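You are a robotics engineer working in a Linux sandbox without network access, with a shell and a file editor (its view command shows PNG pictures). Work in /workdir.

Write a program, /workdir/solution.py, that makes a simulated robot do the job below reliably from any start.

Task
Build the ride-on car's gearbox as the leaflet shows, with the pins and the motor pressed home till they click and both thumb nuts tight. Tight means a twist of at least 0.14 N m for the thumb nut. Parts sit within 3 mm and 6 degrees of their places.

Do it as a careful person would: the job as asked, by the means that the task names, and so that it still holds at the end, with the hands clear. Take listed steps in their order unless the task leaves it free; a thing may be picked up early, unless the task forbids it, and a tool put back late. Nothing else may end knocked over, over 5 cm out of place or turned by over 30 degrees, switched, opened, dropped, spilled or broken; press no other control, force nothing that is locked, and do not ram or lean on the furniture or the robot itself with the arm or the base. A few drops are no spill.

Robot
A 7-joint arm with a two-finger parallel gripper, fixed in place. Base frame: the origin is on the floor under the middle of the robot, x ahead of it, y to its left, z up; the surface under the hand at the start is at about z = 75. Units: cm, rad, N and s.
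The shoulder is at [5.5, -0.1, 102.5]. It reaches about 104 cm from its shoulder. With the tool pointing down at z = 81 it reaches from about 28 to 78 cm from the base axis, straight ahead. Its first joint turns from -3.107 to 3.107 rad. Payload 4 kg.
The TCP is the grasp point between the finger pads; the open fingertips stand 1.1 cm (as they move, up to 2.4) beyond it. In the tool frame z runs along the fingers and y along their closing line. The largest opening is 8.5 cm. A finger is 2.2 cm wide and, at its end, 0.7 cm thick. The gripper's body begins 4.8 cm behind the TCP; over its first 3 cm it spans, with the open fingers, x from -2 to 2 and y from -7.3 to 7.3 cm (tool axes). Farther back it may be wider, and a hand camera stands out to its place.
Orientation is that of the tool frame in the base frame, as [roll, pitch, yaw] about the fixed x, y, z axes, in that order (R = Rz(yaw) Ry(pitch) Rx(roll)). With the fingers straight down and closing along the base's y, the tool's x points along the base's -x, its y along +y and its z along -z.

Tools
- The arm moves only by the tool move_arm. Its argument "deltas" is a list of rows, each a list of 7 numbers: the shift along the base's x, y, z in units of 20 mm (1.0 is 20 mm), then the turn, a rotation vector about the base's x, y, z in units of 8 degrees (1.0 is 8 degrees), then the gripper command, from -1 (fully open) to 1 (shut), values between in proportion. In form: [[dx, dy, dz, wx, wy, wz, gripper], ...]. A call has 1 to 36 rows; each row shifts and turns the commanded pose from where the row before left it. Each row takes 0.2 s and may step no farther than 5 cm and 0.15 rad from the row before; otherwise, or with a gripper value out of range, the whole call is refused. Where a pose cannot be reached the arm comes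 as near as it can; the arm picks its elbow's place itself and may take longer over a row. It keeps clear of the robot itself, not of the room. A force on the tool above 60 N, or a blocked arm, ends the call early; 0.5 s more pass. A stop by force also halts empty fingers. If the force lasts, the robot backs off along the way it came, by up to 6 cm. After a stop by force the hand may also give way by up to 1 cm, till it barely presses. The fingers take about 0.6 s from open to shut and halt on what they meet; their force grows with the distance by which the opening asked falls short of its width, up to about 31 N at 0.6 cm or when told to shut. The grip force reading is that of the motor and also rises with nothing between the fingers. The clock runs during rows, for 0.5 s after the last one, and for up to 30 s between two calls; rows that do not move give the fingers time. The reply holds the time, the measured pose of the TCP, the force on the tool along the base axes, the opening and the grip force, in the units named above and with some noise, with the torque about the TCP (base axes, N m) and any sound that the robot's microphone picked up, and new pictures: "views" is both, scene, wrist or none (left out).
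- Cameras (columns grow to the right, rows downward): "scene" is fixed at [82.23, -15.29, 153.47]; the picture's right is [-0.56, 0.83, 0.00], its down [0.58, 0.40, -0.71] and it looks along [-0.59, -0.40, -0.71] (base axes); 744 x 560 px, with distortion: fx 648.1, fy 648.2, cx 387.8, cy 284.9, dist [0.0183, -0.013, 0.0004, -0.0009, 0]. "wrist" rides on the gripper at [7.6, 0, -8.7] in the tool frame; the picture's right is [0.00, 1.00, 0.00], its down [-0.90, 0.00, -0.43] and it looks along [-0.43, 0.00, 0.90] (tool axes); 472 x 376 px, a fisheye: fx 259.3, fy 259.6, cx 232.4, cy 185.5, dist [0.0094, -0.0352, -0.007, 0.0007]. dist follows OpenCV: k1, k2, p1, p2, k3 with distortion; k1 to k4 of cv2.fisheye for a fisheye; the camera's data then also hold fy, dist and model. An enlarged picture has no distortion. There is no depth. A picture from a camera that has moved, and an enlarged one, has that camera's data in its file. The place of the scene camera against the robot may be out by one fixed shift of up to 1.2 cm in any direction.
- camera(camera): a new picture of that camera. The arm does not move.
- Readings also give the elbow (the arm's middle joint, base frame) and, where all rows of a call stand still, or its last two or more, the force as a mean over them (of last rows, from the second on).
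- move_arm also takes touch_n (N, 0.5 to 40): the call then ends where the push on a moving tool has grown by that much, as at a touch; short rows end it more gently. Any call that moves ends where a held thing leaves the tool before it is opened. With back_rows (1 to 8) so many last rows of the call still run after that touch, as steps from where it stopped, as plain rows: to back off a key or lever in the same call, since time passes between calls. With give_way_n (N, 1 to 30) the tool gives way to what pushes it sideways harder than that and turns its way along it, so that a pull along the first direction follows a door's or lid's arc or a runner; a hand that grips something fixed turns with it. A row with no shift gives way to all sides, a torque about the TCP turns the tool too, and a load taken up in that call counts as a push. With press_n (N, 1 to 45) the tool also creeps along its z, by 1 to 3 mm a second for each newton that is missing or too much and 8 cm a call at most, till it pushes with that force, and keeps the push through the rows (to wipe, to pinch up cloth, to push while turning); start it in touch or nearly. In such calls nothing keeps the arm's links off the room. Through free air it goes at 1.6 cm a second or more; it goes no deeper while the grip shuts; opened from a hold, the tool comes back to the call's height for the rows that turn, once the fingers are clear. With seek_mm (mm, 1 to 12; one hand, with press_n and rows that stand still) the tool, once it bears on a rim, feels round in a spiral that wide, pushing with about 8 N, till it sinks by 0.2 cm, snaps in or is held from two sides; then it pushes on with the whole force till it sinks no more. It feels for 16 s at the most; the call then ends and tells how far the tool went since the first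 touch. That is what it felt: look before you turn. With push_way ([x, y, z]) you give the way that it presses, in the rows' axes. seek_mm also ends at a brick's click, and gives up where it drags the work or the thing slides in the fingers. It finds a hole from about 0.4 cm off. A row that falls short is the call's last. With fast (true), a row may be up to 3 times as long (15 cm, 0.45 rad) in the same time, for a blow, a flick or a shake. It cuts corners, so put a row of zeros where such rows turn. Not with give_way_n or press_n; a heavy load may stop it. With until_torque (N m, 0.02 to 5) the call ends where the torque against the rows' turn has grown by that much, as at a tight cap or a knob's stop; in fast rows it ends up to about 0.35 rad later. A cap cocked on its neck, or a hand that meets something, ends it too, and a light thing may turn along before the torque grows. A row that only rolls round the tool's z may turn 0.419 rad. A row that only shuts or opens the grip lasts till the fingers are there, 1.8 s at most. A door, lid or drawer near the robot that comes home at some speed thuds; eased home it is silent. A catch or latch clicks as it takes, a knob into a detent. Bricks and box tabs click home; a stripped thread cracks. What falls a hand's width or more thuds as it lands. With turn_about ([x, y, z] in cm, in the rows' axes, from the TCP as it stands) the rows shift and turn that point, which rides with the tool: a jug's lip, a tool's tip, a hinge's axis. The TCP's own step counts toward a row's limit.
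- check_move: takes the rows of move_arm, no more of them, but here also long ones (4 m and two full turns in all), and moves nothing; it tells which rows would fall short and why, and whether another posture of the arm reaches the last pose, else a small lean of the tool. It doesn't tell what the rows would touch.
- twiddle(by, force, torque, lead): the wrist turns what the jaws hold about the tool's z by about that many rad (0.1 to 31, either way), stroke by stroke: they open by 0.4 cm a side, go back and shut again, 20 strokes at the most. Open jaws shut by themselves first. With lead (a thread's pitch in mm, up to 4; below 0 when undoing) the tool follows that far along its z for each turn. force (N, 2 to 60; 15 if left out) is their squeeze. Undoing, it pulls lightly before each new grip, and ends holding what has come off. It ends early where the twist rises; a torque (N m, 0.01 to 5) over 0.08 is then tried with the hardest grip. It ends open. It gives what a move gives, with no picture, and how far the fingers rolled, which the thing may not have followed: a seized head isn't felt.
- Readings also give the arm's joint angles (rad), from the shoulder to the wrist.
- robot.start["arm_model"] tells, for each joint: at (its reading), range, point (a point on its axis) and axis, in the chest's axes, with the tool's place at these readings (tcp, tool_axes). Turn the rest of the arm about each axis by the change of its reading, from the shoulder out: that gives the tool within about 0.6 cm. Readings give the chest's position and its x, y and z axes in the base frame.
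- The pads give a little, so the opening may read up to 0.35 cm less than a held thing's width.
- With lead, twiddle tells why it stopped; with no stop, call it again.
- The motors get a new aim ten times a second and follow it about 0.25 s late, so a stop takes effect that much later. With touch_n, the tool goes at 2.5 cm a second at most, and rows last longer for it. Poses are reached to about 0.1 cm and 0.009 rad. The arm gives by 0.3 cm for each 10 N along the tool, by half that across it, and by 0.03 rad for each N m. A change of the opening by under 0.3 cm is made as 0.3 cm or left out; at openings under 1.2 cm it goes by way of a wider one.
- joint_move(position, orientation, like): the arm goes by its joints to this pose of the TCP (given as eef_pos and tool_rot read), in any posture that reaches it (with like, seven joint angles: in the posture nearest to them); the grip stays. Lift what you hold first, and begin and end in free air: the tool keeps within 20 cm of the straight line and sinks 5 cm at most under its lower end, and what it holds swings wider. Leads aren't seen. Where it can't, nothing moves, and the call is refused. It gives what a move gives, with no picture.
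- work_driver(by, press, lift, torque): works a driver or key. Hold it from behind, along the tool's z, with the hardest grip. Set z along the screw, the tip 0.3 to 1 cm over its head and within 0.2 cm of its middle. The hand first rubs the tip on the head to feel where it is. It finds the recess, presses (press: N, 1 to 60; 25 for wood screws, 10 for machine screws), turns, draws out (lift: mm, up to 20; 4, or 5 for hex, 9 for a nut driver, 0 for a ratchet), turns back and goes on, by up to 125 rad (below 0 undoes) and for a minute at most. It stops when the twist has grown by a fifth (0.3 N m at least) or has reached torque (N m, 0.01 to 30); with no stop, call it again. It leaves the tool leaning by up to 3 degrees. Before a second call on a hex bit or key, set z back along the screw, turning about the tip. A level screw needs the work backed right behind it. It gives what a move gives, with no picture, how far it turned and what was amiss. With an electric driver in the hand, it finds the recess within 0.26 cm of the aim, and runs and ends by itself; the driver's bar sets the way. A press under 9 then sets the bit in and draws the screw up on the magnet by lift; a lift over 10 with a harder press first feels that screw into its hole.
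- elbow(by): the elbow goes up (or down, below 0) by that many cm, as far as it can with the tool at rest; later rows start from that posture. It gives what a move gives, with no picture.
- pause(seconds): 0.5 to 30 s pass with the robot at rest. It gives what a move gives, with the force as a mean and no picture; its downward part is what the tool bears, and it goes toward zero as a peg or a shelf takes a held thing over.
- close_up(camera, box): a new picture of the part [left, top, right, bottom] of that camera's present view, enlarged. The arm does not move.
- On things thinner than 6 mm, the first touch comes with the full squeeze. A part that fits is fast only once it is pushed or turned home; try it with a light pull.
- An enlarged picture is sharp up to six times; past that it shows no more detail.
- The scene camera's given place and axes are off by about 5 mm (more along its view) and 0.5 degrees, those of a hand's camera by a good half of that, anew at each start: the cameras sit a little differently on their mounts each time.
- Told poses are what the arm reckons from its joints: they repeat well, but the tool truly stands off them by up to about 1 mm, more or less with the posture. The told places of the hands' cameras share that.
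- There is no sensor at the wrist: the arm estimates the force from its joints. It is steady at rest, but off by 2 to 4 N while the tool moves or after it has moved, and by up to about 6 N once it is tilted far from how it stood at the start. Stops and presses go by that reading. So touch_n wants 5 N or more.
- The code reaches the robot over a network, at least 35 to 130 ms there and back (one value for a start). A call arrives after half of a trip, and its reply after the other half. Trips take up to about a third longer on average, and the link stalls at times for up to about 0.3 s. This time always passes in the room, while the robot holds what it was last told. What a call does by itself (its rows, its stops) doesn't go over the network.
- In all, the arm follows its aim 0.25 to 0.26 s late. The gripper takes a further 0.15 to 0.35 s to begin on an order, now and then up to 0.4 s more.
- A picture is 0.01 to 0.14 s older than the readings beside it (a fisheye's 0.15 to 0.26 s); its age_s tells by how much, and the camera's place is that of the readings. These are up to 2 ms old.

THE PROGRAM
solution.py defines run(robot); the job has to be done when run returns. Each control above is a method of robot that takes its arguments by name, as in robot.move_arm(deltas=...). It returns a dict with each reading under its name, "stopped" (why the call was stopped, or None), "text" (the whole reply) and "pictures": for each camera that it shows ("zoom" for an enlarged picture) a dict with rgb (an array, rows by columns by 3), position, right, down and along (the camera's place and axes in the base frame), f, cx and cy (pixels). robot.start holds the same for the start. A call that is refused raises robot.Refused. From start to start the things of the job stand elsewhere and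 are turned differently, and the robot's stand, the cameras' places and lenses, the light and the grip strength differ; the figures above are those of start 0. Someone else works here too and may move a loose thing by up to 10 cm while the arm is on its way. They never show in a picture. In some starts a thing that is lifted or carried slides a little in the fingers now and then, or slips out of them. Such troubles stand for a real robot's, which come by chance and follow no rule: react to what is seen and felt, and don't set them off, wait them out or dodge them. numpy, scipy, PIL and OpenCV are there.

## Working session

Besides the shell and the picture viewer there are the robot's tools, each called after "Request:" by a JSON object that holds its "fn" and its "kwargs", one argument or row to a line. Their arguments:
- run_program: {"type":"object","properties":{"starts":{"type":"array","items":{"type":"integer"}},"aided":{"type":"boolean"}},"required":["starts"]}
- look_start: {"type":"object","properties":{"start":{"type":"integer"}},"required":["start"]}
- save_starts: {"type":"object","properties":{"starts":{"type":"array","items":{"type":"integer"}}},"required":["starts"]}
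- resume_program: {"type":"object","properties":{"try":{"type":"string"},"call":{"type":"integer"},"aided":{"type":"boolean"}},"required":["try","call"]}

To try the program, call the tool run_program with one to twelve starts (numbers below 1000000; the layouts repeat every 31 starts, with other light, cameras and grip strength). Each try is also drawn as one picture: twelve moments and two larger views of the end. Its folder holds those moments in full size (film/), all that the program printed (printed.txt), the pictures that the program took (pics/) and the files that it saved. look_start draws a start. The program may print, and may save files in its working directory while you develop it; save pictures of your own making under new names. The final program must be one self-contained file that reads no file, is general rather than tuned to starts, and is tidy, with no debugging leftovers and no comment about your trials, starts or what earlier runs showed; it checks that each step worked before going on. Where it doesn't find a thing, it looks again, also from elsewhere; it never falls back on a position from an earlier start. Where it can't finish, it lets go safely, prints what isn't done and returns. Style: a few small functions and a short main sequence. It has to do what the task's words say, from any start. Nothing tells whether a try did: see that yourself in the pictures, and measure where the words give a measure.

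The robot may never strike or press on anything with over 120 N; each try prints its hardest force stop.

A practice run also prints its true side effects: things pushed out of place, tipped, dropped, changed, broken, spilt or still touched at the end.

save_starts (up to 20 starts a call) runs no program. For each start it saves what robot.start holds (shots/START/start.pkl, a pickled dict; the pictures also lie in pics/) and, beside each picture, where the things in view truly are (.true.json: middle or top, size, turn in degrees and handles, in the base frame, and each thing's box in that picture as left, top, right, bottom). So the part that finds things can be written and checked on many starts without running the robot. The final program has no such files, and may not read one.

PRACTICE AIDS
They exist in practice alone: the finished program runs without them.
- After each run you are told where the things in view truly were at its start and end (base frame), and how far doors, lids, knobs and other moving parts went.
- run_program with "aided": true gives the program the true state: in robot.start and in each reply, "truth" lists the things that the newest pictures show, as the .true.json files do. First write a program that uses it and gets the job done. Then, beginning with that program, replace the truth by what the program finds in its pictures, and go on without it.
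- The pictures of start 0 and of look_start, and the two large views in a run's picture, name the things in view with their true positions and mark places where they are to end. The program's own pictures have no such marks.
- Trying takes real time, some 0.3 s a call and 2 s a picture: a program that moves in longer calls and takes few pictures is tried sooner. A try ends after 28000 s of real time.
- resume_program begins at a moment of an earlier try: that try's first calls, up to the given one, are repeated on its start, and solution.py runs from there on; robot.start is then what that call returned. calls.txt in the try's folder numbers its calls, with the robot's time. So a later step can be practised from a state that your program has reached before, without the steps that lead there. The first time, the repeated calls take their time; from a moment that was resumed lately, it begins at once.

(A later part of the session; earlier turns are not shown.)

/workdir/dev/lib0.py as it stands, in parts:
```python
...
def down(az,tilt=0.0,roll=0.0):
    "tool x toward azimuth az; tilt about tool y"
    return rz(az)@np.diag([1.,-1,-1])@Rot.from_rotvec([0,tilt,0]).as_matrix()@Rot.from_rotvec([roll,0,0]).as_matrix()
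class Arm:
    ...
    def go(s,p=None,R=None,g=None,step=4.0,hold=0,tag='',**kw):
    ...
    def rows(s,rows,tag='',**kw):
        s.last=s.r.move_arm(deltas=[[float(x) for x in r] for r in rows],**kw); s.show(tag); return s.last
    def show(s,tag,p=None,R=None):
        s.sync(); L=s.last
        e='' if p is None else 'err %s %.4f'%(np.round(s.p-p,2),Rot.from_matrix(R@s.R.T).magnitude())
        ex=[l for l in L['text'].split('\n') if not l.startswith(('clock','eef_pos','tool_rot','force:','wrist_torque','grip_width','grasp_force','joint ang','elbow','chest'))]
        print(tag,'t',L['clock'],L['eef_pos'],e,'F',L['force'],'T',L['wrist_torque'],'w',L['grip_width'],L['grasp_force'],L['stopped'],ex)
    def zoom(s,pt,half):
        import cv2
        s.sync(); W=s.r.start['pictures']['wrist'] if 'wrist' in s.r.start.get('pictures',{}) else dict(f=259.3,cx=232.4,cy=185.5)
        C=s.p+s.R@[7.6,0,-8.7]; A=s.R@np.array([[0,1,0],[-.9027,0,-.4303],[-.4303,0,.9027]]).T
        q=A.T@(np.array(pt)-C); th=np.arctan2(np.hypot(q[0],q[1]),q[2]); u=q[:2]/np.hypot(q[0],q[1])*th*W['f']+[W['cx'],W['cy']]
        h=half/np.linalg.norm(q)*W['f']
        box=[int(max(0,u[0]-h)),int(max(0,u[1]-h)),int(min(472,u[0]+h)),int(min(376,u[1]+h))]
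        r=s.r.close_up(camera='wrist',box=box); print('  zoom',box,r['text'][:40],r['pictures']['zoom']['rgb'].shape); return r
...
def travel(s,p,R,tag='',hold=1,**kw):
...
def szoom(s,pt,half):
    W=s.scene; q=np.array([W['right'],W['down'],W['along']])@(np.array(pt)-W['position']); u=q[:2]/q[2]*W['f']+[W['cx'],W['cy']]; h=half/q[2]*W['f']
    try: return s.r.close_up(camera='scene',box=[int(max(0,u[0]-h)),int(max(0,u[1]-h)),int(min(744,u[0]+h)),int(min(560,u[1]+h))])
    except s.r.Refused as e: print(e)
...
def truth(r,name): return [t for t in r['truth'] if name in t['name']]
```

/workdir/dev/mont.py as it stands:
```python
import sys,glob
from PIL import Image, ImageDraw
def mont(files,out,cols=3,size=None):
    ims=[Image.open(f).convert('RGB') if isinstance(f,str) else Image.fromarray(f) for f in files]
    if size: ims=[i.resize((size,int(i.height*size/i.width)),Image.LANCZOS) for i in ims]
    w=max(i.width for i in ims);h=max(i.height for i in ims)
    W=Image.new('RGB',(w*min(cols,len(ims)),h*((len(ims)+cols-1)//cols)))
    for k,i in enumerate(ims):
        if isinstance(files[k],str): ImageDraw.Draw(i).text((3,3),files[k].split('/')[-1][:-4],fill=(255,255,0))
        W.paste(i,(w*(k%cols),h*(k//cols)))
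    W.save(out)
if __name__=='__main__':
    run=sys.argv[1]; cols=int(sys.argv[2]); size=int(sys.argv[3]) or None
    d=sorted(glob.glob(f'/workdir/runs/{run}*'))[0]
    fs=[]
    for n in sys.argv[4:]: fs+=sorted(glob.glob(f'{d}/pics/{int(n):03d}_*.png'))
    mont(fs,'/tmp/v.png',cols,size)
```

View /tmp/v.png

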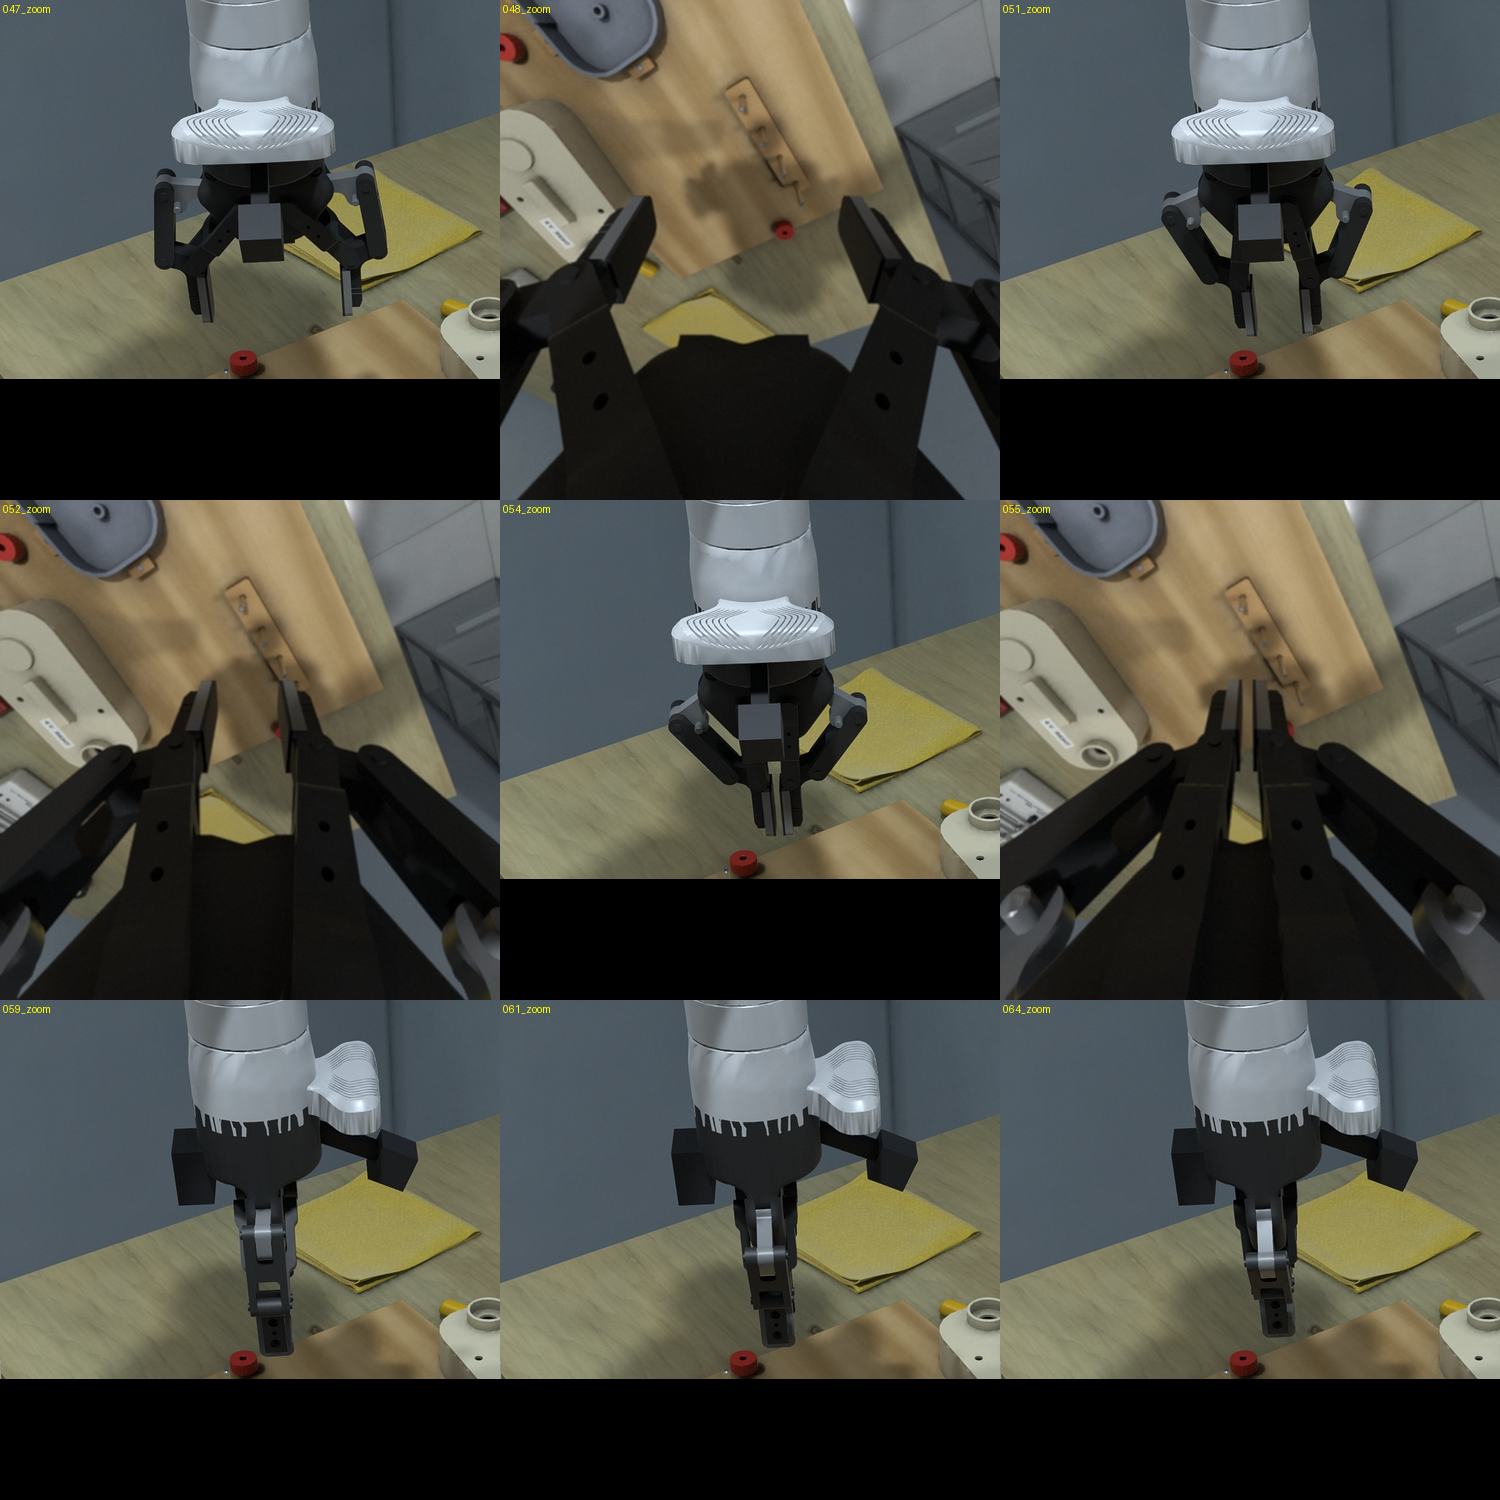

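```bash
cd /workdir
cd dev; cat >> lib0.py <<'E'
def tip(w): return np.sqrt(5.712**2-(w/2-.49)**2)-3.27
def G(w): return 1-2*w/8.5
BOSS=np.array([(-4.7,0,1.06),(-.740,1.061,1.06),(1.8,-.717,2.0),(4.337,.466,2.93)])
def C14(x,y,z): return np.array([31.87-x,-45.5-y,76.4+z])
E
cat > e4.py <<'E'
import sys
def run(robot):
    sys.stdout=open('log.txt','w')
    a=Arm(robot); a.scene=robot.start['pictures']['scene']
    R=down(-np.pi/2)
    for i,(px,off) in enumerate(zip((-16.1,-19.5,-22.9,-26.3),(0,.1,.2,0))):
        a.g=G(1.8); top=C14(px,-6.2,5.2); gz=tip(.5)-1.8
        a.travel(top+[0,0,gz+5],R); a.go(top+[0,0,gz],hold=1,tag='at pin')
        a.go(g=1,hold=2,tag='shut'); a.go(top+[0,0,gz+6],tag='lift'); 
        if i==0: a.zoom(a.p+[0,0,-3],3.5)
        b=C14(*BOSS[i])+[off,0,0]; L=5.2+gz
        a.travel(b+[0,0,L+8],R); a.go(b+[0,0,L+.3],hold=2,tag='over'); a.zoom(b,1.5)
        if i==0:
            a.go(b+[0,0,L-3],step=.1,touch_n=6,tag='touch'); a.zoom(b,1.5)
            a.go(a.p+[0,0,-1.5],step=.1,touch_n=20,tag='touch20'); a.zoom(b,1.5)
            a.rows([[0]*6+[1]]*10,press_n=25,tag='press')
        elif i<3:
            a.rows([[0]*6+[1]]*10,press_n=25,seek_mm=3,tag='seek')
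        else:
            a.rows([[0]*6+[1]]*20,press_n=25,tag='press')
        a.zoom(b,1.5)
        a.go(g=G(1.8),hold=2,tag='open'); a.go(a.p+[0,0,7],views='wrist',tag='up'); print([(t['centre'],t['tilt']) for t in truth(a.last,'pin')])
    sys.stdout.flush()
E
cat lib0.py e4.py > ../solution.py; sed -i 's/"joints allow/"joints allow/; s/if not l.startswith((/if not l.startswith(("joints allow",/' ../solution.py lib0.py
```

```text
(no output)
```

Request:
{"fn": "run_program", "kwargs": {
  "starts": [14],
  "aided": true
}}

```text
start 14: the program ran to its end; ended at 83 s after 49 calls; force stops 0; side effects: none; picture: runs/008_start14/film.png
truly, at the start (base frame, cm): output gear middle [4.0, -57.6, 77.4], turned 93.0 degrees; blue gear middle [33.4, -34.9, 77.7], turned 148.0 degrees; orange gear middle [-0.3, -43.3, 77.7], turned 63.0 degrees; green gear middle [17.0, -57.4, 77.6], turned -75.0 degrees; gearbox cover middle [47.2, -59.3, 78.8], turned -9.0 degrees; steel pin middle [58.2, -39.3, 79.0], turned 180.0 degrees; steel pin middle [54.8, -39.3, 79.0], turned 180.0 degrees; steel pin middle [51.4, -39.3, 79.0], turned 180.0 degrees; steel pin middle [48.0, -39.3, 79.0], turned 180.0 degrees; thumb nut middle [63.8, -43.4, 77.0], turned -102.0 degrees; thumb nut middle [34.6, -54.0, 77.0], turned -15.0 degrees; drive motor middle [11.4, -37.9, 79.7], turned 108.0 degrees; gearbox case middle [31.9, -45.5, 79.9], turned 180.0 degrees; gearbox job board middle [32.0, -45.5, 77.1], turned 180.0 degrees
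truly, at the end (base frame, cm): output gear middle [4.0, -57.6, 77.4], turned 93.0 degrees; blue gear middle [33.4, -34.9, 77.7], turned 148.0 degrees; orange gear middle [-0.3, -43.3, 77.7], turned 63.0 degrees; green gear middle [17.0, -57.4, 77.6], turned -75.0 degrees; gearbox cover middle [47.2, -59.3, 78.8], turned -9.0 degrees; steel pin middle [27.6, -46.0, 79.3], turned -178.0 degrees; steel pin middle [30.9, -46.6, 76.9], turned 174.0 degrees; steel pin middle [32.7, -46.6, 79.3], turned -179.0 degrees; steel pin middle [36.6, -45.6, 79.3], turned -180.0 degrees; thumb nut middle [63.8, -43.4, 77.0], turned -102.0 degrees; thumb nut middle [34.6, -54.0, 77.0], turned -15.0 degrees; drive motor middle [11.4, -37.9, 79.7], turned 108.0 degrees; gearbox case middle [31.9, -45.6, 79.9], turned 180.0 degrees; gearbox job board middle [32.0, -45.5, 77.1], turned 180.0 degrees; toy gearbox leaflet middle [15.0, -73.0, 88.3], turned 180.0 degrees; test button middle [42.0, -70.0, 77.0], slid to -0.0 (shut 0.0, open 0.3)
truly, parts that move: test button slides from 0 (shut) to 3 (open) mm: -0 at the start, -0 to -0 on the way, -0 at the end
```

```bash
cd /workdir; grep -vE "^( t|  zoom)" runs/008*/log.txt | cut -c1-520;  python3 dev/mont.py 008 4 360 $(ls runs/008*/pics | grep zoom.png | cut -c1-3 | sed 's/^0*//')
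```

```text
at pin t 4.4 [48.03, -39.32, 82.26] err [ 0.06 -0.02  0.02] 0.0020 F [0.2, 2.3, -0.2] T [-0.53, -0.07, 0.14] w 1.81 0.0 None []
shut t 6.1 [48.04, -39.32, 82.28] err [0.01 0.   0.02] 0.0028 F [-0.1, 2.3, 0.3] T [-0.53, -0.09, 0.15] w 0.47 35.4 None ['mean force: [0.04, 2.32, 0.15]']
lift t 7.1 [48.01, -39.24, 88.23] err [ 0.04  0.06 -0.01] 0.0020 F [1.1, 1.9, -2.8] T [-0.46, 0.13, -0.07] w 0.47 35.5 None []
over t 10.4 [36.59, -45.52, 83.66] err [ 0.02 -0.02  0.06] 0.0000 F [-0.6, 2.4, 0.2] T [-0.46, 0.02, 0.03] w 0.47 35.7 None ['mean force: [-0.38, 2.65, 0.35]']
touch t 12.3 [36.61, -45.52, 83.55] err [ 0.04 -0.02  3.25] 0.0020 F [0.5, 2.7, -0.2] T [-0.53, 0.07, 0.04] w 0.47 34.8 stopped in row 6: the force on the tool changed by as much as was asked; the commanded pose now lies on the row's line, as far along as the tool got ["stopped in row 6: the force on the tool changed by as much as was asked; the commanded pose now lies on the row's line, as far along as the tool got"]
touch20 t 16.1 [36.61, -45.59, 82.54] err [ 0.   -0.07  0.49] 0.0041 F [-0.5, 2.0, 8.4] T [-0.15, 0.17, 0.09] w 0.47 35.9 None ['heard: snap']
press t 18.9 [36.61, -45.81, 80.82]  F [-3.9, 2.7, 17.1] T [-0.41, -0.07, 0.04] w 0.47 35.4 None ['mean force: [-1.75, 3.79, 17.32]']
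open t 21.6 [36.59, -45.79, 80.82] err [-0.02  0.02  0.  ] 0.0000 F [-0.3, 2.7, -1.7] T [-0.59, -0.1, 0.06] w 1.81 0.0 None ['mean force: [-0.23, 2.62, -1.54]']
up t 22.6 [36.63, -45.45, 86.78] err [ 0.04  0.34 -1.04] 0.0117 F [1.1, 3.5, -1.5] T [-0.58, 0.19, -0.03] w 1.81 0.0 None []
[([58.2, -39.3, 79.0], 0), ([54.8, -39.3, 79.0], 0), ([51.4, -39.3, 79.0], 0), ([36.6, -45.5, 79.3], 1)]
at pin t 25.6 [51.37, -39.27, 82.19] err [-0.    0.03 -0.05] 0.0000 F [-0.8, 2.0, -1.3] T [-0.42, -0.15, 0.07] w 1.81 0.1 None []
shut t 27.3 [51.36, -39.27, 82.2] err [-0.01  0.    0.01] 0.0000 F [-0.6, 2.1, -1.3] T [-0.43, -0.14, 0.07] w 0.47 35.9 None ['mean force: [-0.72, 1.9, -1.35]']
lift t 28.3 [51.32, -39.38, 88.3] err [-0.05 -0.08  0.06] 0.0000 F [0.9, 1.2, -2.6] T [-0.32, 0.07, 0.05] w 0.47 35.6 None []
over t 31.8 [32.71, -46.54, 83.66] err [0.   0.02 0.06] 0.0049 F [-1.8, 2.1, 4.7] T [-0.23, 0.12, 0.03] w 0.47 35.7 None ['mean force: [-1.28, 2.05, 3.74]']
seek t 38.9 [32.57, -46.62, 80.03]  F [0.9, 2.6, 1.2] T [-0.36, 0.4, 0.05] w 0.47 36.1 stopped in row 10: it sank and bears again, or is held from two sides; the commanded pose is now the measured one ['mean force: [-0.97, 3.12, 12.5]', 'the tool went since the first touch: [-0.14, -0.09, -3.06]', 'heard: snap', 'stopped in row 10: it sank and bears again, or is held from two sides; the commanded pose is now the measured one']
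open t 40.7 [32.65, -46.7, 79.97] err [ 0.08 -0.08 -0.06] 0.0000 F [-1.0, 1.5, -1.1] T [-0.42, -0.03, 0.12] w 1.81 0.1 None ['mean force: [0.2, 1.79, -0.4]']
up t 41.9 [32.51, -46.65, 87.0] err [-0.14  0.05  0.03] 0.0022 F [1.4, 2.1, 0.0] T [-0.29, 0.32, 0.0] w 1.81 0.1 None []
[([58.2, -39.3, 79.0], 0), ([54.8, -39.3, 79.0], 0), ([32.6, -46.6, 79.3], 0), ([36.5, -45.6, 79.3], 0)]
at pin t 45.3 [54.68, -39.29, 82.29] err [-0.09  0.01  0.05] 0.0010 F [-0.6, 1.5, -1.9] T [-0.04, 0.01, 0.13] w 1.81 0.1 None []
shut t 47.1 [54.71, -39.28, 82.3] err [0.03 0.01 0.01] 0.0020 F [0.5, 2.0, -1.6] T [-0.13, -0.02, 0.13] w 0.47 35.4 None ['mean force: [-0.06, 1.89, -1.7]']
lift t 48.2 [54.72, -39.32, 88.3] err [-0.05 -0.02  0.06] 0.0022 F [-0.1, 1.6, -2.5] T [-0.3, 0.12, -0.02] w 0.47 36.1 None []
over t 51.9 [30.29, -44.84, 84.54] err [ 0.02 -0.06  0.  ] 0.0020 F [0.4, 3.9, -1.3] T [-0.58, 0.1, -0.09] w 0.47 35.3 None ['mean force: [0.45, 3.17, -1.79]']
seek t 61.4 [31.08, -45.35, 81.48]  F [2.6, 1.9, -1.5] T [-0.42, 0.52, -0.14] w 0.47 35.6 stopped in row 10: it sank and bears again, or is held from two sides; the commanded pose is now the measured one ['mean force: [-0.58, 2.47, 7.66]', 'the tool went since the first touch: [0.77, -0.46, -2.96]', 'stopped in row 10: it sank and bears again, or is held from two sides; the commanded pose is now the measured one']
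open t 63.2 [31.02, -45.35, 81.57] err [-0.06  0.    0.09] 0.0020 F [0.9, 1.9, -1.1] T [-0.36, 0.53, -0.16] w 1.77 0.0 None ['mean force: [1.67, 1.9, -1.08]']
up t 64.3 [31.1, -45.37, 88.52] err [ 0.08 -0.02 -0.05] 0.0037 F [0.5, 3.4, -1.7] T [-0.57, -0.06, 0.0] w 1.81 0.0 None []
[([58.2, -39.3, 79.0], 0), ([30.9, -46.6, 76.9], 90), ([32.7, -46.6, 79.3], 1), ([36.6, -45.6, 79.3], 0)]
at pin t 67.9 [58.2, -39.3, 82.21] err [ 0.03  0.   -0.03] 0.0000 F [-1.7, 1.6, -1.8] T [-0.45, -0.25, -0.08] w 1.81 0.1 None []
shut t 69.6 [58.19, -39.33, 82.21] err [-0.01 -0.03  0.  ] 0.0000 F [-1.6, 1.8, -1.9] T [-0.46, -0.28, -0.1] w 0.47 35.8 None ['mean force: [-1.66, 1.83, -1.9]']
lift t 70.6 [58.06, -39.34, 88.27] err [-0.11 -0.04  0.03] 0.0000 F [1.9, 1.7, -3.9] T [-0.48, 0.45, 0.09] w 0.47 35.7 None []
over t 74.5 [27.51, -45.95, 85.43] err [-0.02  0.02 -0.04] 0.0000 F [-0.1, 2.6, -1.7] T [-0.47, -0.04, 0.01] w 0.47 35.9 None ['mean force: [0.02, 2.37, -1.98]']
press t 79.2 [27.58, -46.24, 81.88]  F [-1.8, 4.4, 25.1] T [-0.09, 0.25, -0.02] w 0.47 35.5 None ['mean force: [-1.16, 3.88, 16.42]', 'heard: snap']
open t 81.5 [27.6, -46.31, 81.84] err [ 0.02 -0.07 -0.04] 0.0014 F [0.5, 2.7, -0.9] T [-0.42, 0.05, 0.04] w 1.81 0.0 None ['mean force: [0.45, 2.44, 0.23]']
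up t 82.5 [27.56, -45.97, 87.59] err [-0.04  0.34 -1.25] 0.0122 F [0.1, 2.7, -2.2] T [-0.44, 0.02, 0.18] w 1.81 0.0 None []
[([27.6, -46.0, 79.3], 1), ([30.9, -46.6, 76.9], 90), ([32.7, -46.6, 79.3], 0), ([36.6, -45.6, 79.3], 0)]
```

View /tmp/v.png

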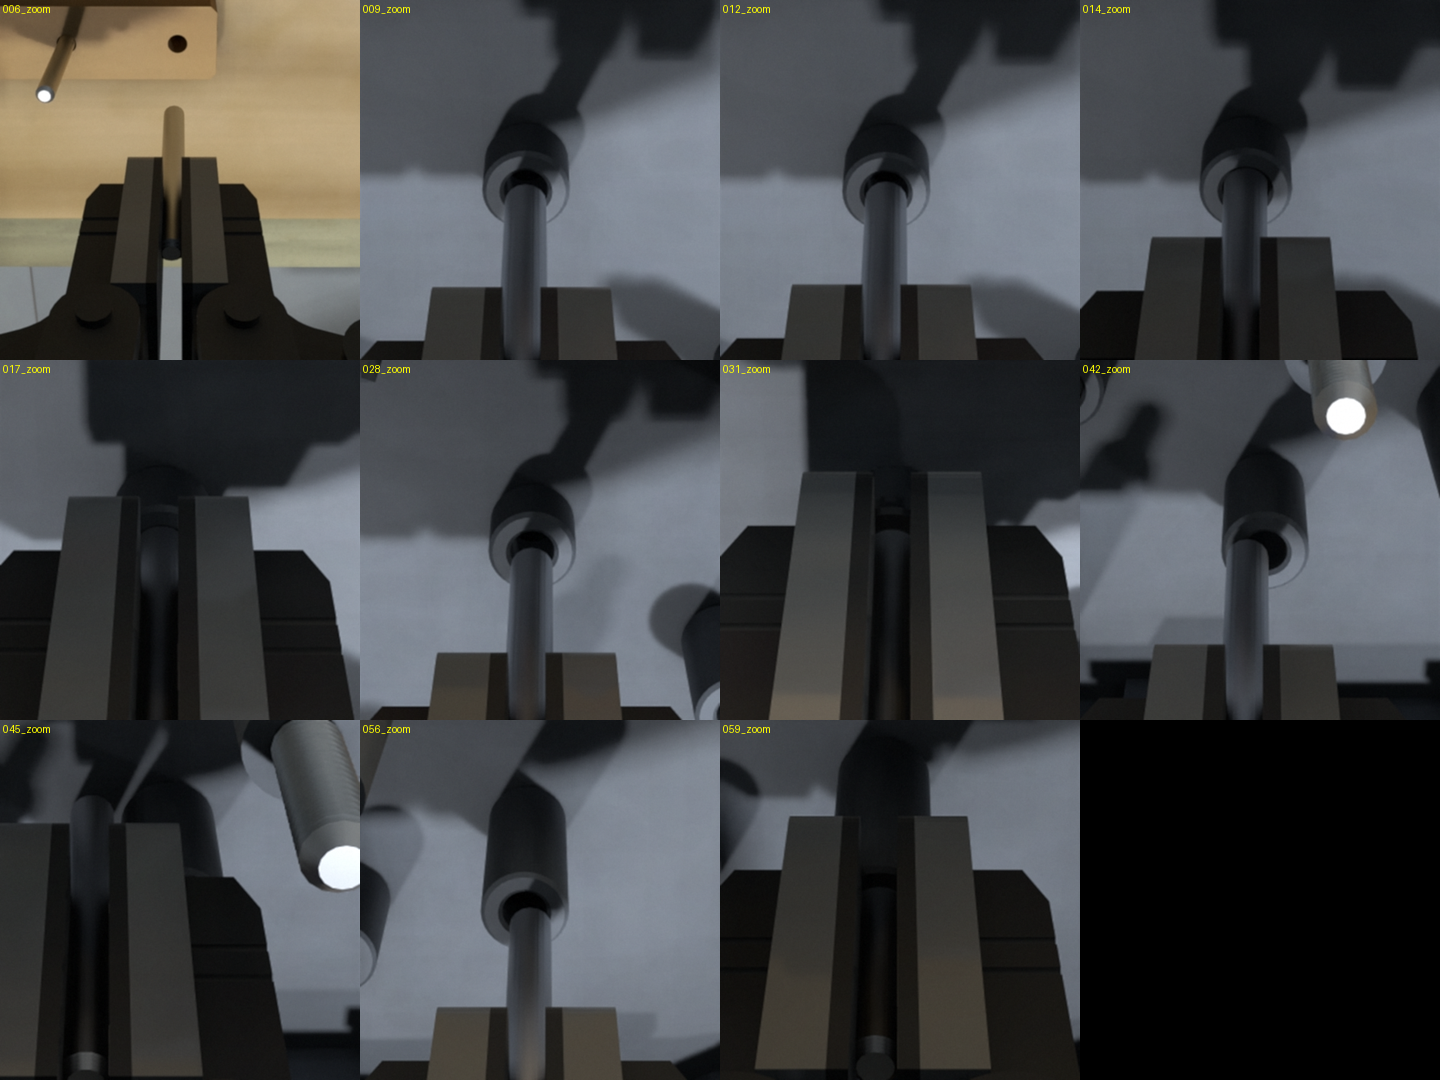

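```bash
cd /workdir/dev; python3 - <<'E'
s=open('lib0.py').read()
s=s.replace("L['stopped'],ex)","[e[:70] for e in ex])")
s+='''
def fine(s,p,R,tag='fine',n=4):
    for i in range(n):
        s.go(p,R,tag=tag,hold=1)
        if np.linalg.norm((s.p-p)[:2])<.025: break
Arm.fine=fine
'''
open('lib0.py','w').write(s)
E
cat > e5.py <<'E'
import sys
def run(robot):
    sys.stdout=open('log.txt','w')
    a=Arm(robot); a.scene=robot.start['pictures']['scene']
    R=down(-np.pi/2)
    for i,px in enumerate((-16.1,-19.5,-22.9,-26.3)):
        a.g=G(1.8); top=C14(px,-6.2,5.2); gz=tip(.5)-1.8
        a.travel(top+[0,0,gz+5],R); a.go(top+[0,0,gz],hold=1); a.fine(top+[0,0,gz],R)
        a.go(g=1,hold=2); a.go(top+[0,0,gz+6])
        b=C14(*BOSS[i]); L=5.2+gz
        a.travel(b+[0,0,L+8],R); a.go(b+[0,0,L+.3],hold=1,tag='over'); a.fine(b+[0,0,L+.3],R)
        z=C14(0,0,.3+L)[2]
        while a.p[2]>z-.5:
            a.rows([[0,0,-.1,0,0,0,1],[0]*6+[1]],tag='down %.2f'%(a.p[2]-z))
            if 'snap' in a.last['text']: break
        a.go(g=G(1.8),hold=2,tag='open'); a.go(a.p+[0,0,7])
    for i,(n,xy,H,hub,W) in enumerate((('output',(3.979,-57.593),2.0,1.05,.8),('blue',(33.37,-34.906),2.6,.65,1.7),('orange',(-.321,-43.285),2.6,.65,1.7),('green',(16.971,-57.402),2.4,.65,1.7))):
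        o=np.array([*xy,76.4]); L=W+.12+tip(2*hub); a.g=G(2*hub+1.2); R=down(-np.pi/2+1)
        a.travel(o+[0,0,L+9],R); a.go(o+[0,0,L],hold=1); a.fine(o+[0,0,L],R)
        a.go(g=1,hold=2,tag='shut '+n); a.go(o+[0,0,L+9],hold=1); a.zoom(a.p-[0,0,3],4.2); a.szoom(a.p-[0,0,3],5)
        b=C14(*BOSS[i]); t=C14(*BOSS[i][:2],5.5); R=down(np.pi if i else 0) if 0 else down(-np.pi/2+1)
        a.travel(t+[0,0,L+4],R); a.go(t+[0,0,L+.3],hold=1); a.fine(t+[0,0,L+.3],R)
        a.go(b+[0,0,L-.3],step=.3,touch_n=7,tag='touch'); print('left',a.p[2]-b[2]-L)
        if a.p[2]-b[2]-L>.15:
            for k in range(6):
                a.rows([[0,0,-.05,0,0,.6,1],[0,0,0,0,0,.6,1]],tag='twist'); print('left',a.p[2]-b[2]-L)
        a.zoom(a.p-[0,0,3],4.2)
        a.go(g=G(2*hub+.8),hold=2,tag='open'); a.go(a.p+[0,0,9],views='wrist',tag='up'); print([(t['centre'],t['tilt'],t['yaw']) for t in truth(a.last,' gear') if 'toy' not in t['name']]); a.szoom(b,5)
    sys.stdout.flush()
E
cat lib0.py e5.py > ../solution.py
```

```text
(no output)
```

Request:
{"fn": "run_program", "kwargs": {
  "starts": [14],
  "aided": true
}}

```text
start 14: the program ran to its end; ended at 242 s after 200 calls; force stops 0; side effects: none; picture: runs/009_start14/film.png
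truly, at the start (base frame, cm): output gear middle [4.0, -57.6, 77.4], turned 93.0 degrees; blue gear middle [33.4, -34.9, 77.7], turned 148.0 degrees; orange gear middle [-0.3, -43.3, 77.7], turned 63.0 degrees; green gear middle [17.0, -57.4, 77.6], turned -75.0 degrees; gearbox cover middle [47.2, -59.3, 78.8], turned -9.0 degrees; steel pin middle [58.2, -39.3, 79.0], turned 180.0 degrees; steel pin middle [54.8, -39.3, 79.0], turned 180.0 degrees; steel pin middle [51.4, -39.3, 79.0], turned 180.0 degrees; steel pin middle [48.0, -39.3, 79.0], turned 180.0 degrees; thumb nut middle [63.8, -43.4, 77.0], turned -102.0 degrees; thumb nut middle [34.6, -54.0, 77.0], turned -15.0 degrees; drive motor middle [11.4, -37.9, 79.7], turned 108.0 degrees; gearbox case middle [31.9, -45.5, 79.9], turned 180.0 degrees; gearbox job board middle [32.0, -45.5, 77.1], turned 180.0 degrees
truly, at the end (base frame, cm): output gear middle [36.6, -45.5, 78.6], turned 92.0 degrees; blue gear middle [32.6, -46.6, 78.9], turned -154.0 degrees; orange gear middle [30.1, -44.8, 79.9], turned 63.0 degrees; green gear middle [27.5, -46.0, 80.7], turned -17.0 degrees; gearbox cover middle [47.2, -59.3, 78.8], turned -9.0 degrees; steel pin middle [25.8, -44.2, 76.9], turned -164.0 degrees; steel pin middle [30.1, -44.8, 79.4], turned -180.0 degrees; steel pin middle [32.6, -46.6, 79.3], turned -177.0 degrees; steel pin middle [36.6, -45.5, 79.3], turned -174.0 degrees; thumb nut middle [63.8, -43.4, 77.0], turned -102.0 degrees; thumb nut middle [34.6, -54.0, 77.0], turned -15.0 degrees; drive motor middle [11.4, -37.9, 79.7], turned 108.0 degrees; gearbox case middle [31.9, -45.5, 79.9], turned 180.0 degrees; gearbox job board middle [32.0, -45.5, 77.1], turned 180.0 degrees; toy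 gearbox leaflet middle [15.0, -73.0, 88.3], turned 180.0 degrees; test button middle [42.0, -70.0, 77.0], slid to -0.0 (shut 0.0, open 0.3)
truly, parts that move: test button slides from 0 (shut) to 3 (open) mm: -0 at the start, -0 to -0 on the way, -0 at the end; tester spring slides from 0 (shut) to 3 (open) mm: -0 at the start, -0 to -0 on the way, -0 at the end
```

```bash
cd /workdir; grep -vE "^( t|  zoom)" runs/009*/log.txt | sed -E "s/ T \[[^]]*\]//; s/'mean force[^']*'//" | cut -c1-200 | awk 'NR<=32 || /shut|touch|left|twist|^\[|snap/';  python3 dev/mont.py 009 4 360 $(ls runs/009*/pics | grep zoom.png | cut -c1-3 | sed 's/^0*//'); tail -1 runs/009*/calls.txt
```

```text
fine t 5.5 [47.94, -39.36, 82.25] err [-0.03 -0.06  0.01] 0.0049 F [0.4, 1.1, -1.2] w 1.81 0.1 []
fine t 6.5 [48.01, -39.31, 82.23] err [ 0.04 -0.01 -0.01] 0.0054 F [1.8, 2.5, -2.4] w 1.81 0.0 []
fine t 7.6 [47.94, -39.24, 82.23] err [-0.03  0.06 -0.01] 0.0043 F [1.0, 2.1, -1.2] w 1.81 0.1 []
fine t 8.6 [47.99, -39.32, 82.25] err [ 0.02 -0.02  0.01] 0.0047 F [-0.2, 4.3, -1.2] w 1.81 0.0 []
over t 14.3 [36.6, -45.47, 83.6] err [0.03 0.03 0.  ] 0.0042 F [2.0, 1.5, 0.2] w 0.47 35.8 []
fine t 15.4 [36.56, -45.44, 83.6] err [-0.01  0.06  0.  ] 0.0026 F [-0.3, 1.0, -1.1] w 0.47 35.8 []
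fine t 16.4 [36.55, -45.46, 83.61] err [-0.02  0.04  0.01] 0.0045 F [0.9, 2.4, -0.9] w 0.47 35.1 []
fine t 17.4 [36.57, -45.55, 83.61] err [ 0.   -0.05  0.01] 0.0024 F [2.0, 4.9, 0.0] w 0.47 35.9 []
fine t 18.5 [36.57, -45.53, 83.61] err [ 0.   -0.03  0.01] 0.0043 F [1.8, 3.6, -1.2] w 0.47 35.9 []
down 1.07 t 19.5 [36.57, -45.53, 83.6]  F [1.0, 4.0, 2.0] w 0.47 35.8 []
down 1.06 t 20.6 [36.59, -45.51, 83.52]  F [-0.5, 4.6, 3.9] w 0.47 36.1 []
down 0.98 t 21.6 [36.62, -45.54, 83.47]  F [-0.6, 5.3, 5.8] w 0.47 35.9 []
down 0.93 t 22.6 [36.58, -45.65, 83.37]  F [-1.1, 5.0, 9.2] w 0.47 36.1 []
down 0.83 t 23.7 [36.59, -45.63, 83.33]  F [-0.8, 5.1, 9.9] w 0.47 35.1 []
down 0.79 t 24.7 [36.58, -45.62, 82.93]  F [-1.3, 4.3, 6.4] w 0.47 35.0 []
down 0.39 t 25.8 [36.58, -45.62, 82.74]  F [-1.6, 3.7, 7.0] w 0.47 35.8 []
down 0.20 t 26.8 [36.59, -45.6, 82.5]  F [-1.3, 2.6, 7.0] w 0.47 35.7 ['heard: snap']
open t 28.9 [36.58, -45.6, 82.5] err [-0.01  0.    0.  ] 0.0000 F [-0.2, 0.7, -1.8] w 1.81 0.0 []
fine t 34.3 [51.34, -39.3, 82.24] err [-0.03  0.    0.  ] 0.0028 F [1.3, 2.7, -1.2] w 1.81 0.1 []
fine t 35.4 [51.42, -39.37, 82.24] err [ 0.05 -0.07  0.  ] 0.0028 F [1.1, 1.5, -1.3] w 1.81 0.1 []
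fine t 36.4 [51.39, -39.32, 82.25] err [ 0.02 -0.02  0.01] 0.0063 F [2.7, 2.0, -1.3] w 1.81 0.0 []
fine t 37.4 [51.31, -39.26, 82.23] err [-0.06  0.04 -0.01] 0.0034 F [-0.2, 3.5, -3.5] w 1.81 0.1 []
over t 43.4 [32.62, -46.51, 83.57] err [ 0.01  0.05 -0.03] 0.0000 F [0.3, 4.4, 1.0] w 0.47 35.8 []
fine t 44.4 [32.61, -46.52, 83.57] err [ 0.    0.04 -0.03] 0.0092 F [0.5, 4.7, -0.1] w 0.47 35.4 []
fine t 45.4 [32.65, -46.6, 83.58] err [ 0.04 -0.04 -0.02] 0.0047 F [-0.4, 4.4, -1.3] w 0.47 36.2 []
fine t 46.5 [32.62, -46.58, 83.58] err [ 0.01 -0.02 -0.02] 0.0047 F [-1.1, 2.9, -3.5] w 0.47 35.8 []
down 1.04 t 47.5 [32.62, -46.58, 83.58]  F [-1.4, 2.7, -0.3] w 0.47 35.4 []
down 1.04 t 48.6 [32.64, -46.59, 83.35]  F [-1.3, 1.7, 1.3] w 0.47 35.7 []
down 0.81 t 49.6 [32.61, -46.59, 83.17]  F [-0.6, 3.9, 4.3] w 0.47 35.9 []
down 0.63 t 50.6 [32.62, -46.58, 83.12]  F [-1.0, 4.3, 5.7] w 0.47 35.3 []
down 0.58 t 51.7 [32.63, -46.63, 83.03]  F [0.5, 4.6, 7.8] w 0.47 35.9 []
down 0.49 t 52.7 [32.64, -46.65, 82.98]  F [-0.3, 4.5, 9.2] w 0.47 35.3 []
down 0.38 t 54.8 [32.61, -46.64, 82.52]  F [1.5, 2.7, 8.1] w 0.47 36.2 ['heard: snap']
down 0.32 t 87.1 [30.12, -44.84, 82.51]  F [0.1, 2.7, 7.0] w 0.47 35.4 ['heard: snap']
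shut output t 145.7 [4.03, -57.59, 79.73] err [0.01 0.02 0.01] 0.0092 F [0.9, 1.7, -0.6] w 2.03 38.5 []
touch t 159.3 [36.61, -45.58, 80.9] err [ 0.04 -0.08  0.41] 0.0020 F [-1.1, 2.5, 4.3] w 2.03 38.8 []
left 0.10551726187861332
[([36.6, -45.5, 78.6], 0, 92.0), ([33.4, -34.9, 77.7], 0, 148.0), ([-0.3, -43.3, 77.7], 0, 63.0), ([17.0, -57.4, 77.6], 0, -75.0)]
shut blue t 170.7 [33.37, -34.92, 80.72] err [0.01 0.   0.  ] 0.0000 F [0.0, 2.8, -1.1] w 1.27 39.2 []
touch t 180.4 [32.6, -46.56, 81.89] err [-0.01  0.    0.47] 0.0000 F [0.1, 1.7, -0.7] w 1.27 38.9 ['stopped in row 17: the force on the tool changed by as much as was ask']
left 0.17024133609833925
twist t 181.5 [32.62, -46.6, 81.89]  F [0.0, 1.3, 1.9] w 1.27 38.8 []
left 0.17024133609833925
twist t 182.5 [32.61, -46.59, 81.89]  F [1.6, 3.1, 1.6] w 1.27 38.2 []
left 0.17024133609833925
twist t 183.6 [32.62, -46.59, 81.89]  F [-0.1, 1.9, 6.0] w 1.27 38.6 []
left 0.17024133609833925
twist t 184.7 [32.64, -46.61, 81.89]  F [-1.4, 3.1, 6.1] w 1.27 39.2 []
left 0.17024133609833925
twist t 185.7 [32.62, -46.6, 81.89]  F [-2.2, 2.1, 7.4] w 1.27 38.6 []
left 0.17024133609833925
twist t 186.8 [32.62, -46.61, 81.89]  F [-0.2, 5.5, 9.7] w 1.27 38.5 []
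left 0.17024133609833925
[([36.6, -45.5, 78.6], 0, 92.0), ([32.6, -46.6, 78.9], 0, -154.0), ([-0.3, -43.3, 77.7], 0, 63.0), ([17.0, -57.4, 77.6], 0, -75.0)]
shut orange t 200.4 [-0.34, -43.27, 80.68] err [ 0.    0.   -0.01] 0.0000 F [1.8, 1.7, -1.2] w 1.27 38.6 []
touch t 211.5 [30.09, -44.81, 82.8] err [ 0.02 -0.03  0.44] 0.0020 F [1.5, 3.8, -0.4] w 1.27 38.7 ['stopped in row 14: the force on the tool changed by as much as was ask']
left 0.1402413360983381
[([36.6, -45.5, 78.6], 0, 92.0), ([32.6, -46.6, 78.9], 0, -154.0), ([30.1, -44.8, 79.9], 0, 63.0), ([17.0, -57.4, 77.6], 0, -75.0)]
shut green t 220.8 [16.98, -57.39, 80.64] err [0.   0.01 0.  ] 0.0000 F [0.3, 2.9, -2.8] w 1.27 38.9 []
touch t 232.1 [27.6, -45.97, 84.12] err [ 0.07 -0.    0.83] 0.0010 F [0.1, 1.7, -0.8] w 1.27 38.6 ['stopped in row 11: the force on the tool changed by as much as was ask']
left 0.5302413360983387
twist t 233.2 [27.61, -45.92, 84.05]  F [0.3, 3.3, -1.5] w 1.27 38.7 []
left 0.4602413360983313
twist t 234.2 [27.56, -45.99, 83.97]  F [0.6, 1.1, -0.2] w 1.27 39.0 []
left 0.380241336098333
twist t 235.2 [27.62, -45.91, 83.85]  F [0.4, 0.0, -0.4] w 1.27 38.4 []
left 0.26024133609832845
twist t 236.3 [27.53, -45.93, 83.72]  F [0.8, 0.0, -1.8] w 1.27 38.7 []
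left 0.130241336098333
twist t 237.3 [27.6, -46.01, 83.72]  F [0.5, 1.1, 0.8] w 1.27 38.4 []
left 0.130241336098333
twist t 238.3 [27.6, -46.0, 83.72]  F [0.3, 1.6, 2.5] w 1.27 38.7 []
left 0.130241336098333
[([36.6, -45.5, 78.6], 0, 92.0), ([32.6, -46.6, 78.9], 0, -154.0), ([30.1, -44.8, 79.9], 0, 63.0), ([27.5, -46.0, 80.7], 0, -17.0)]
200 241.9 s close_up
```

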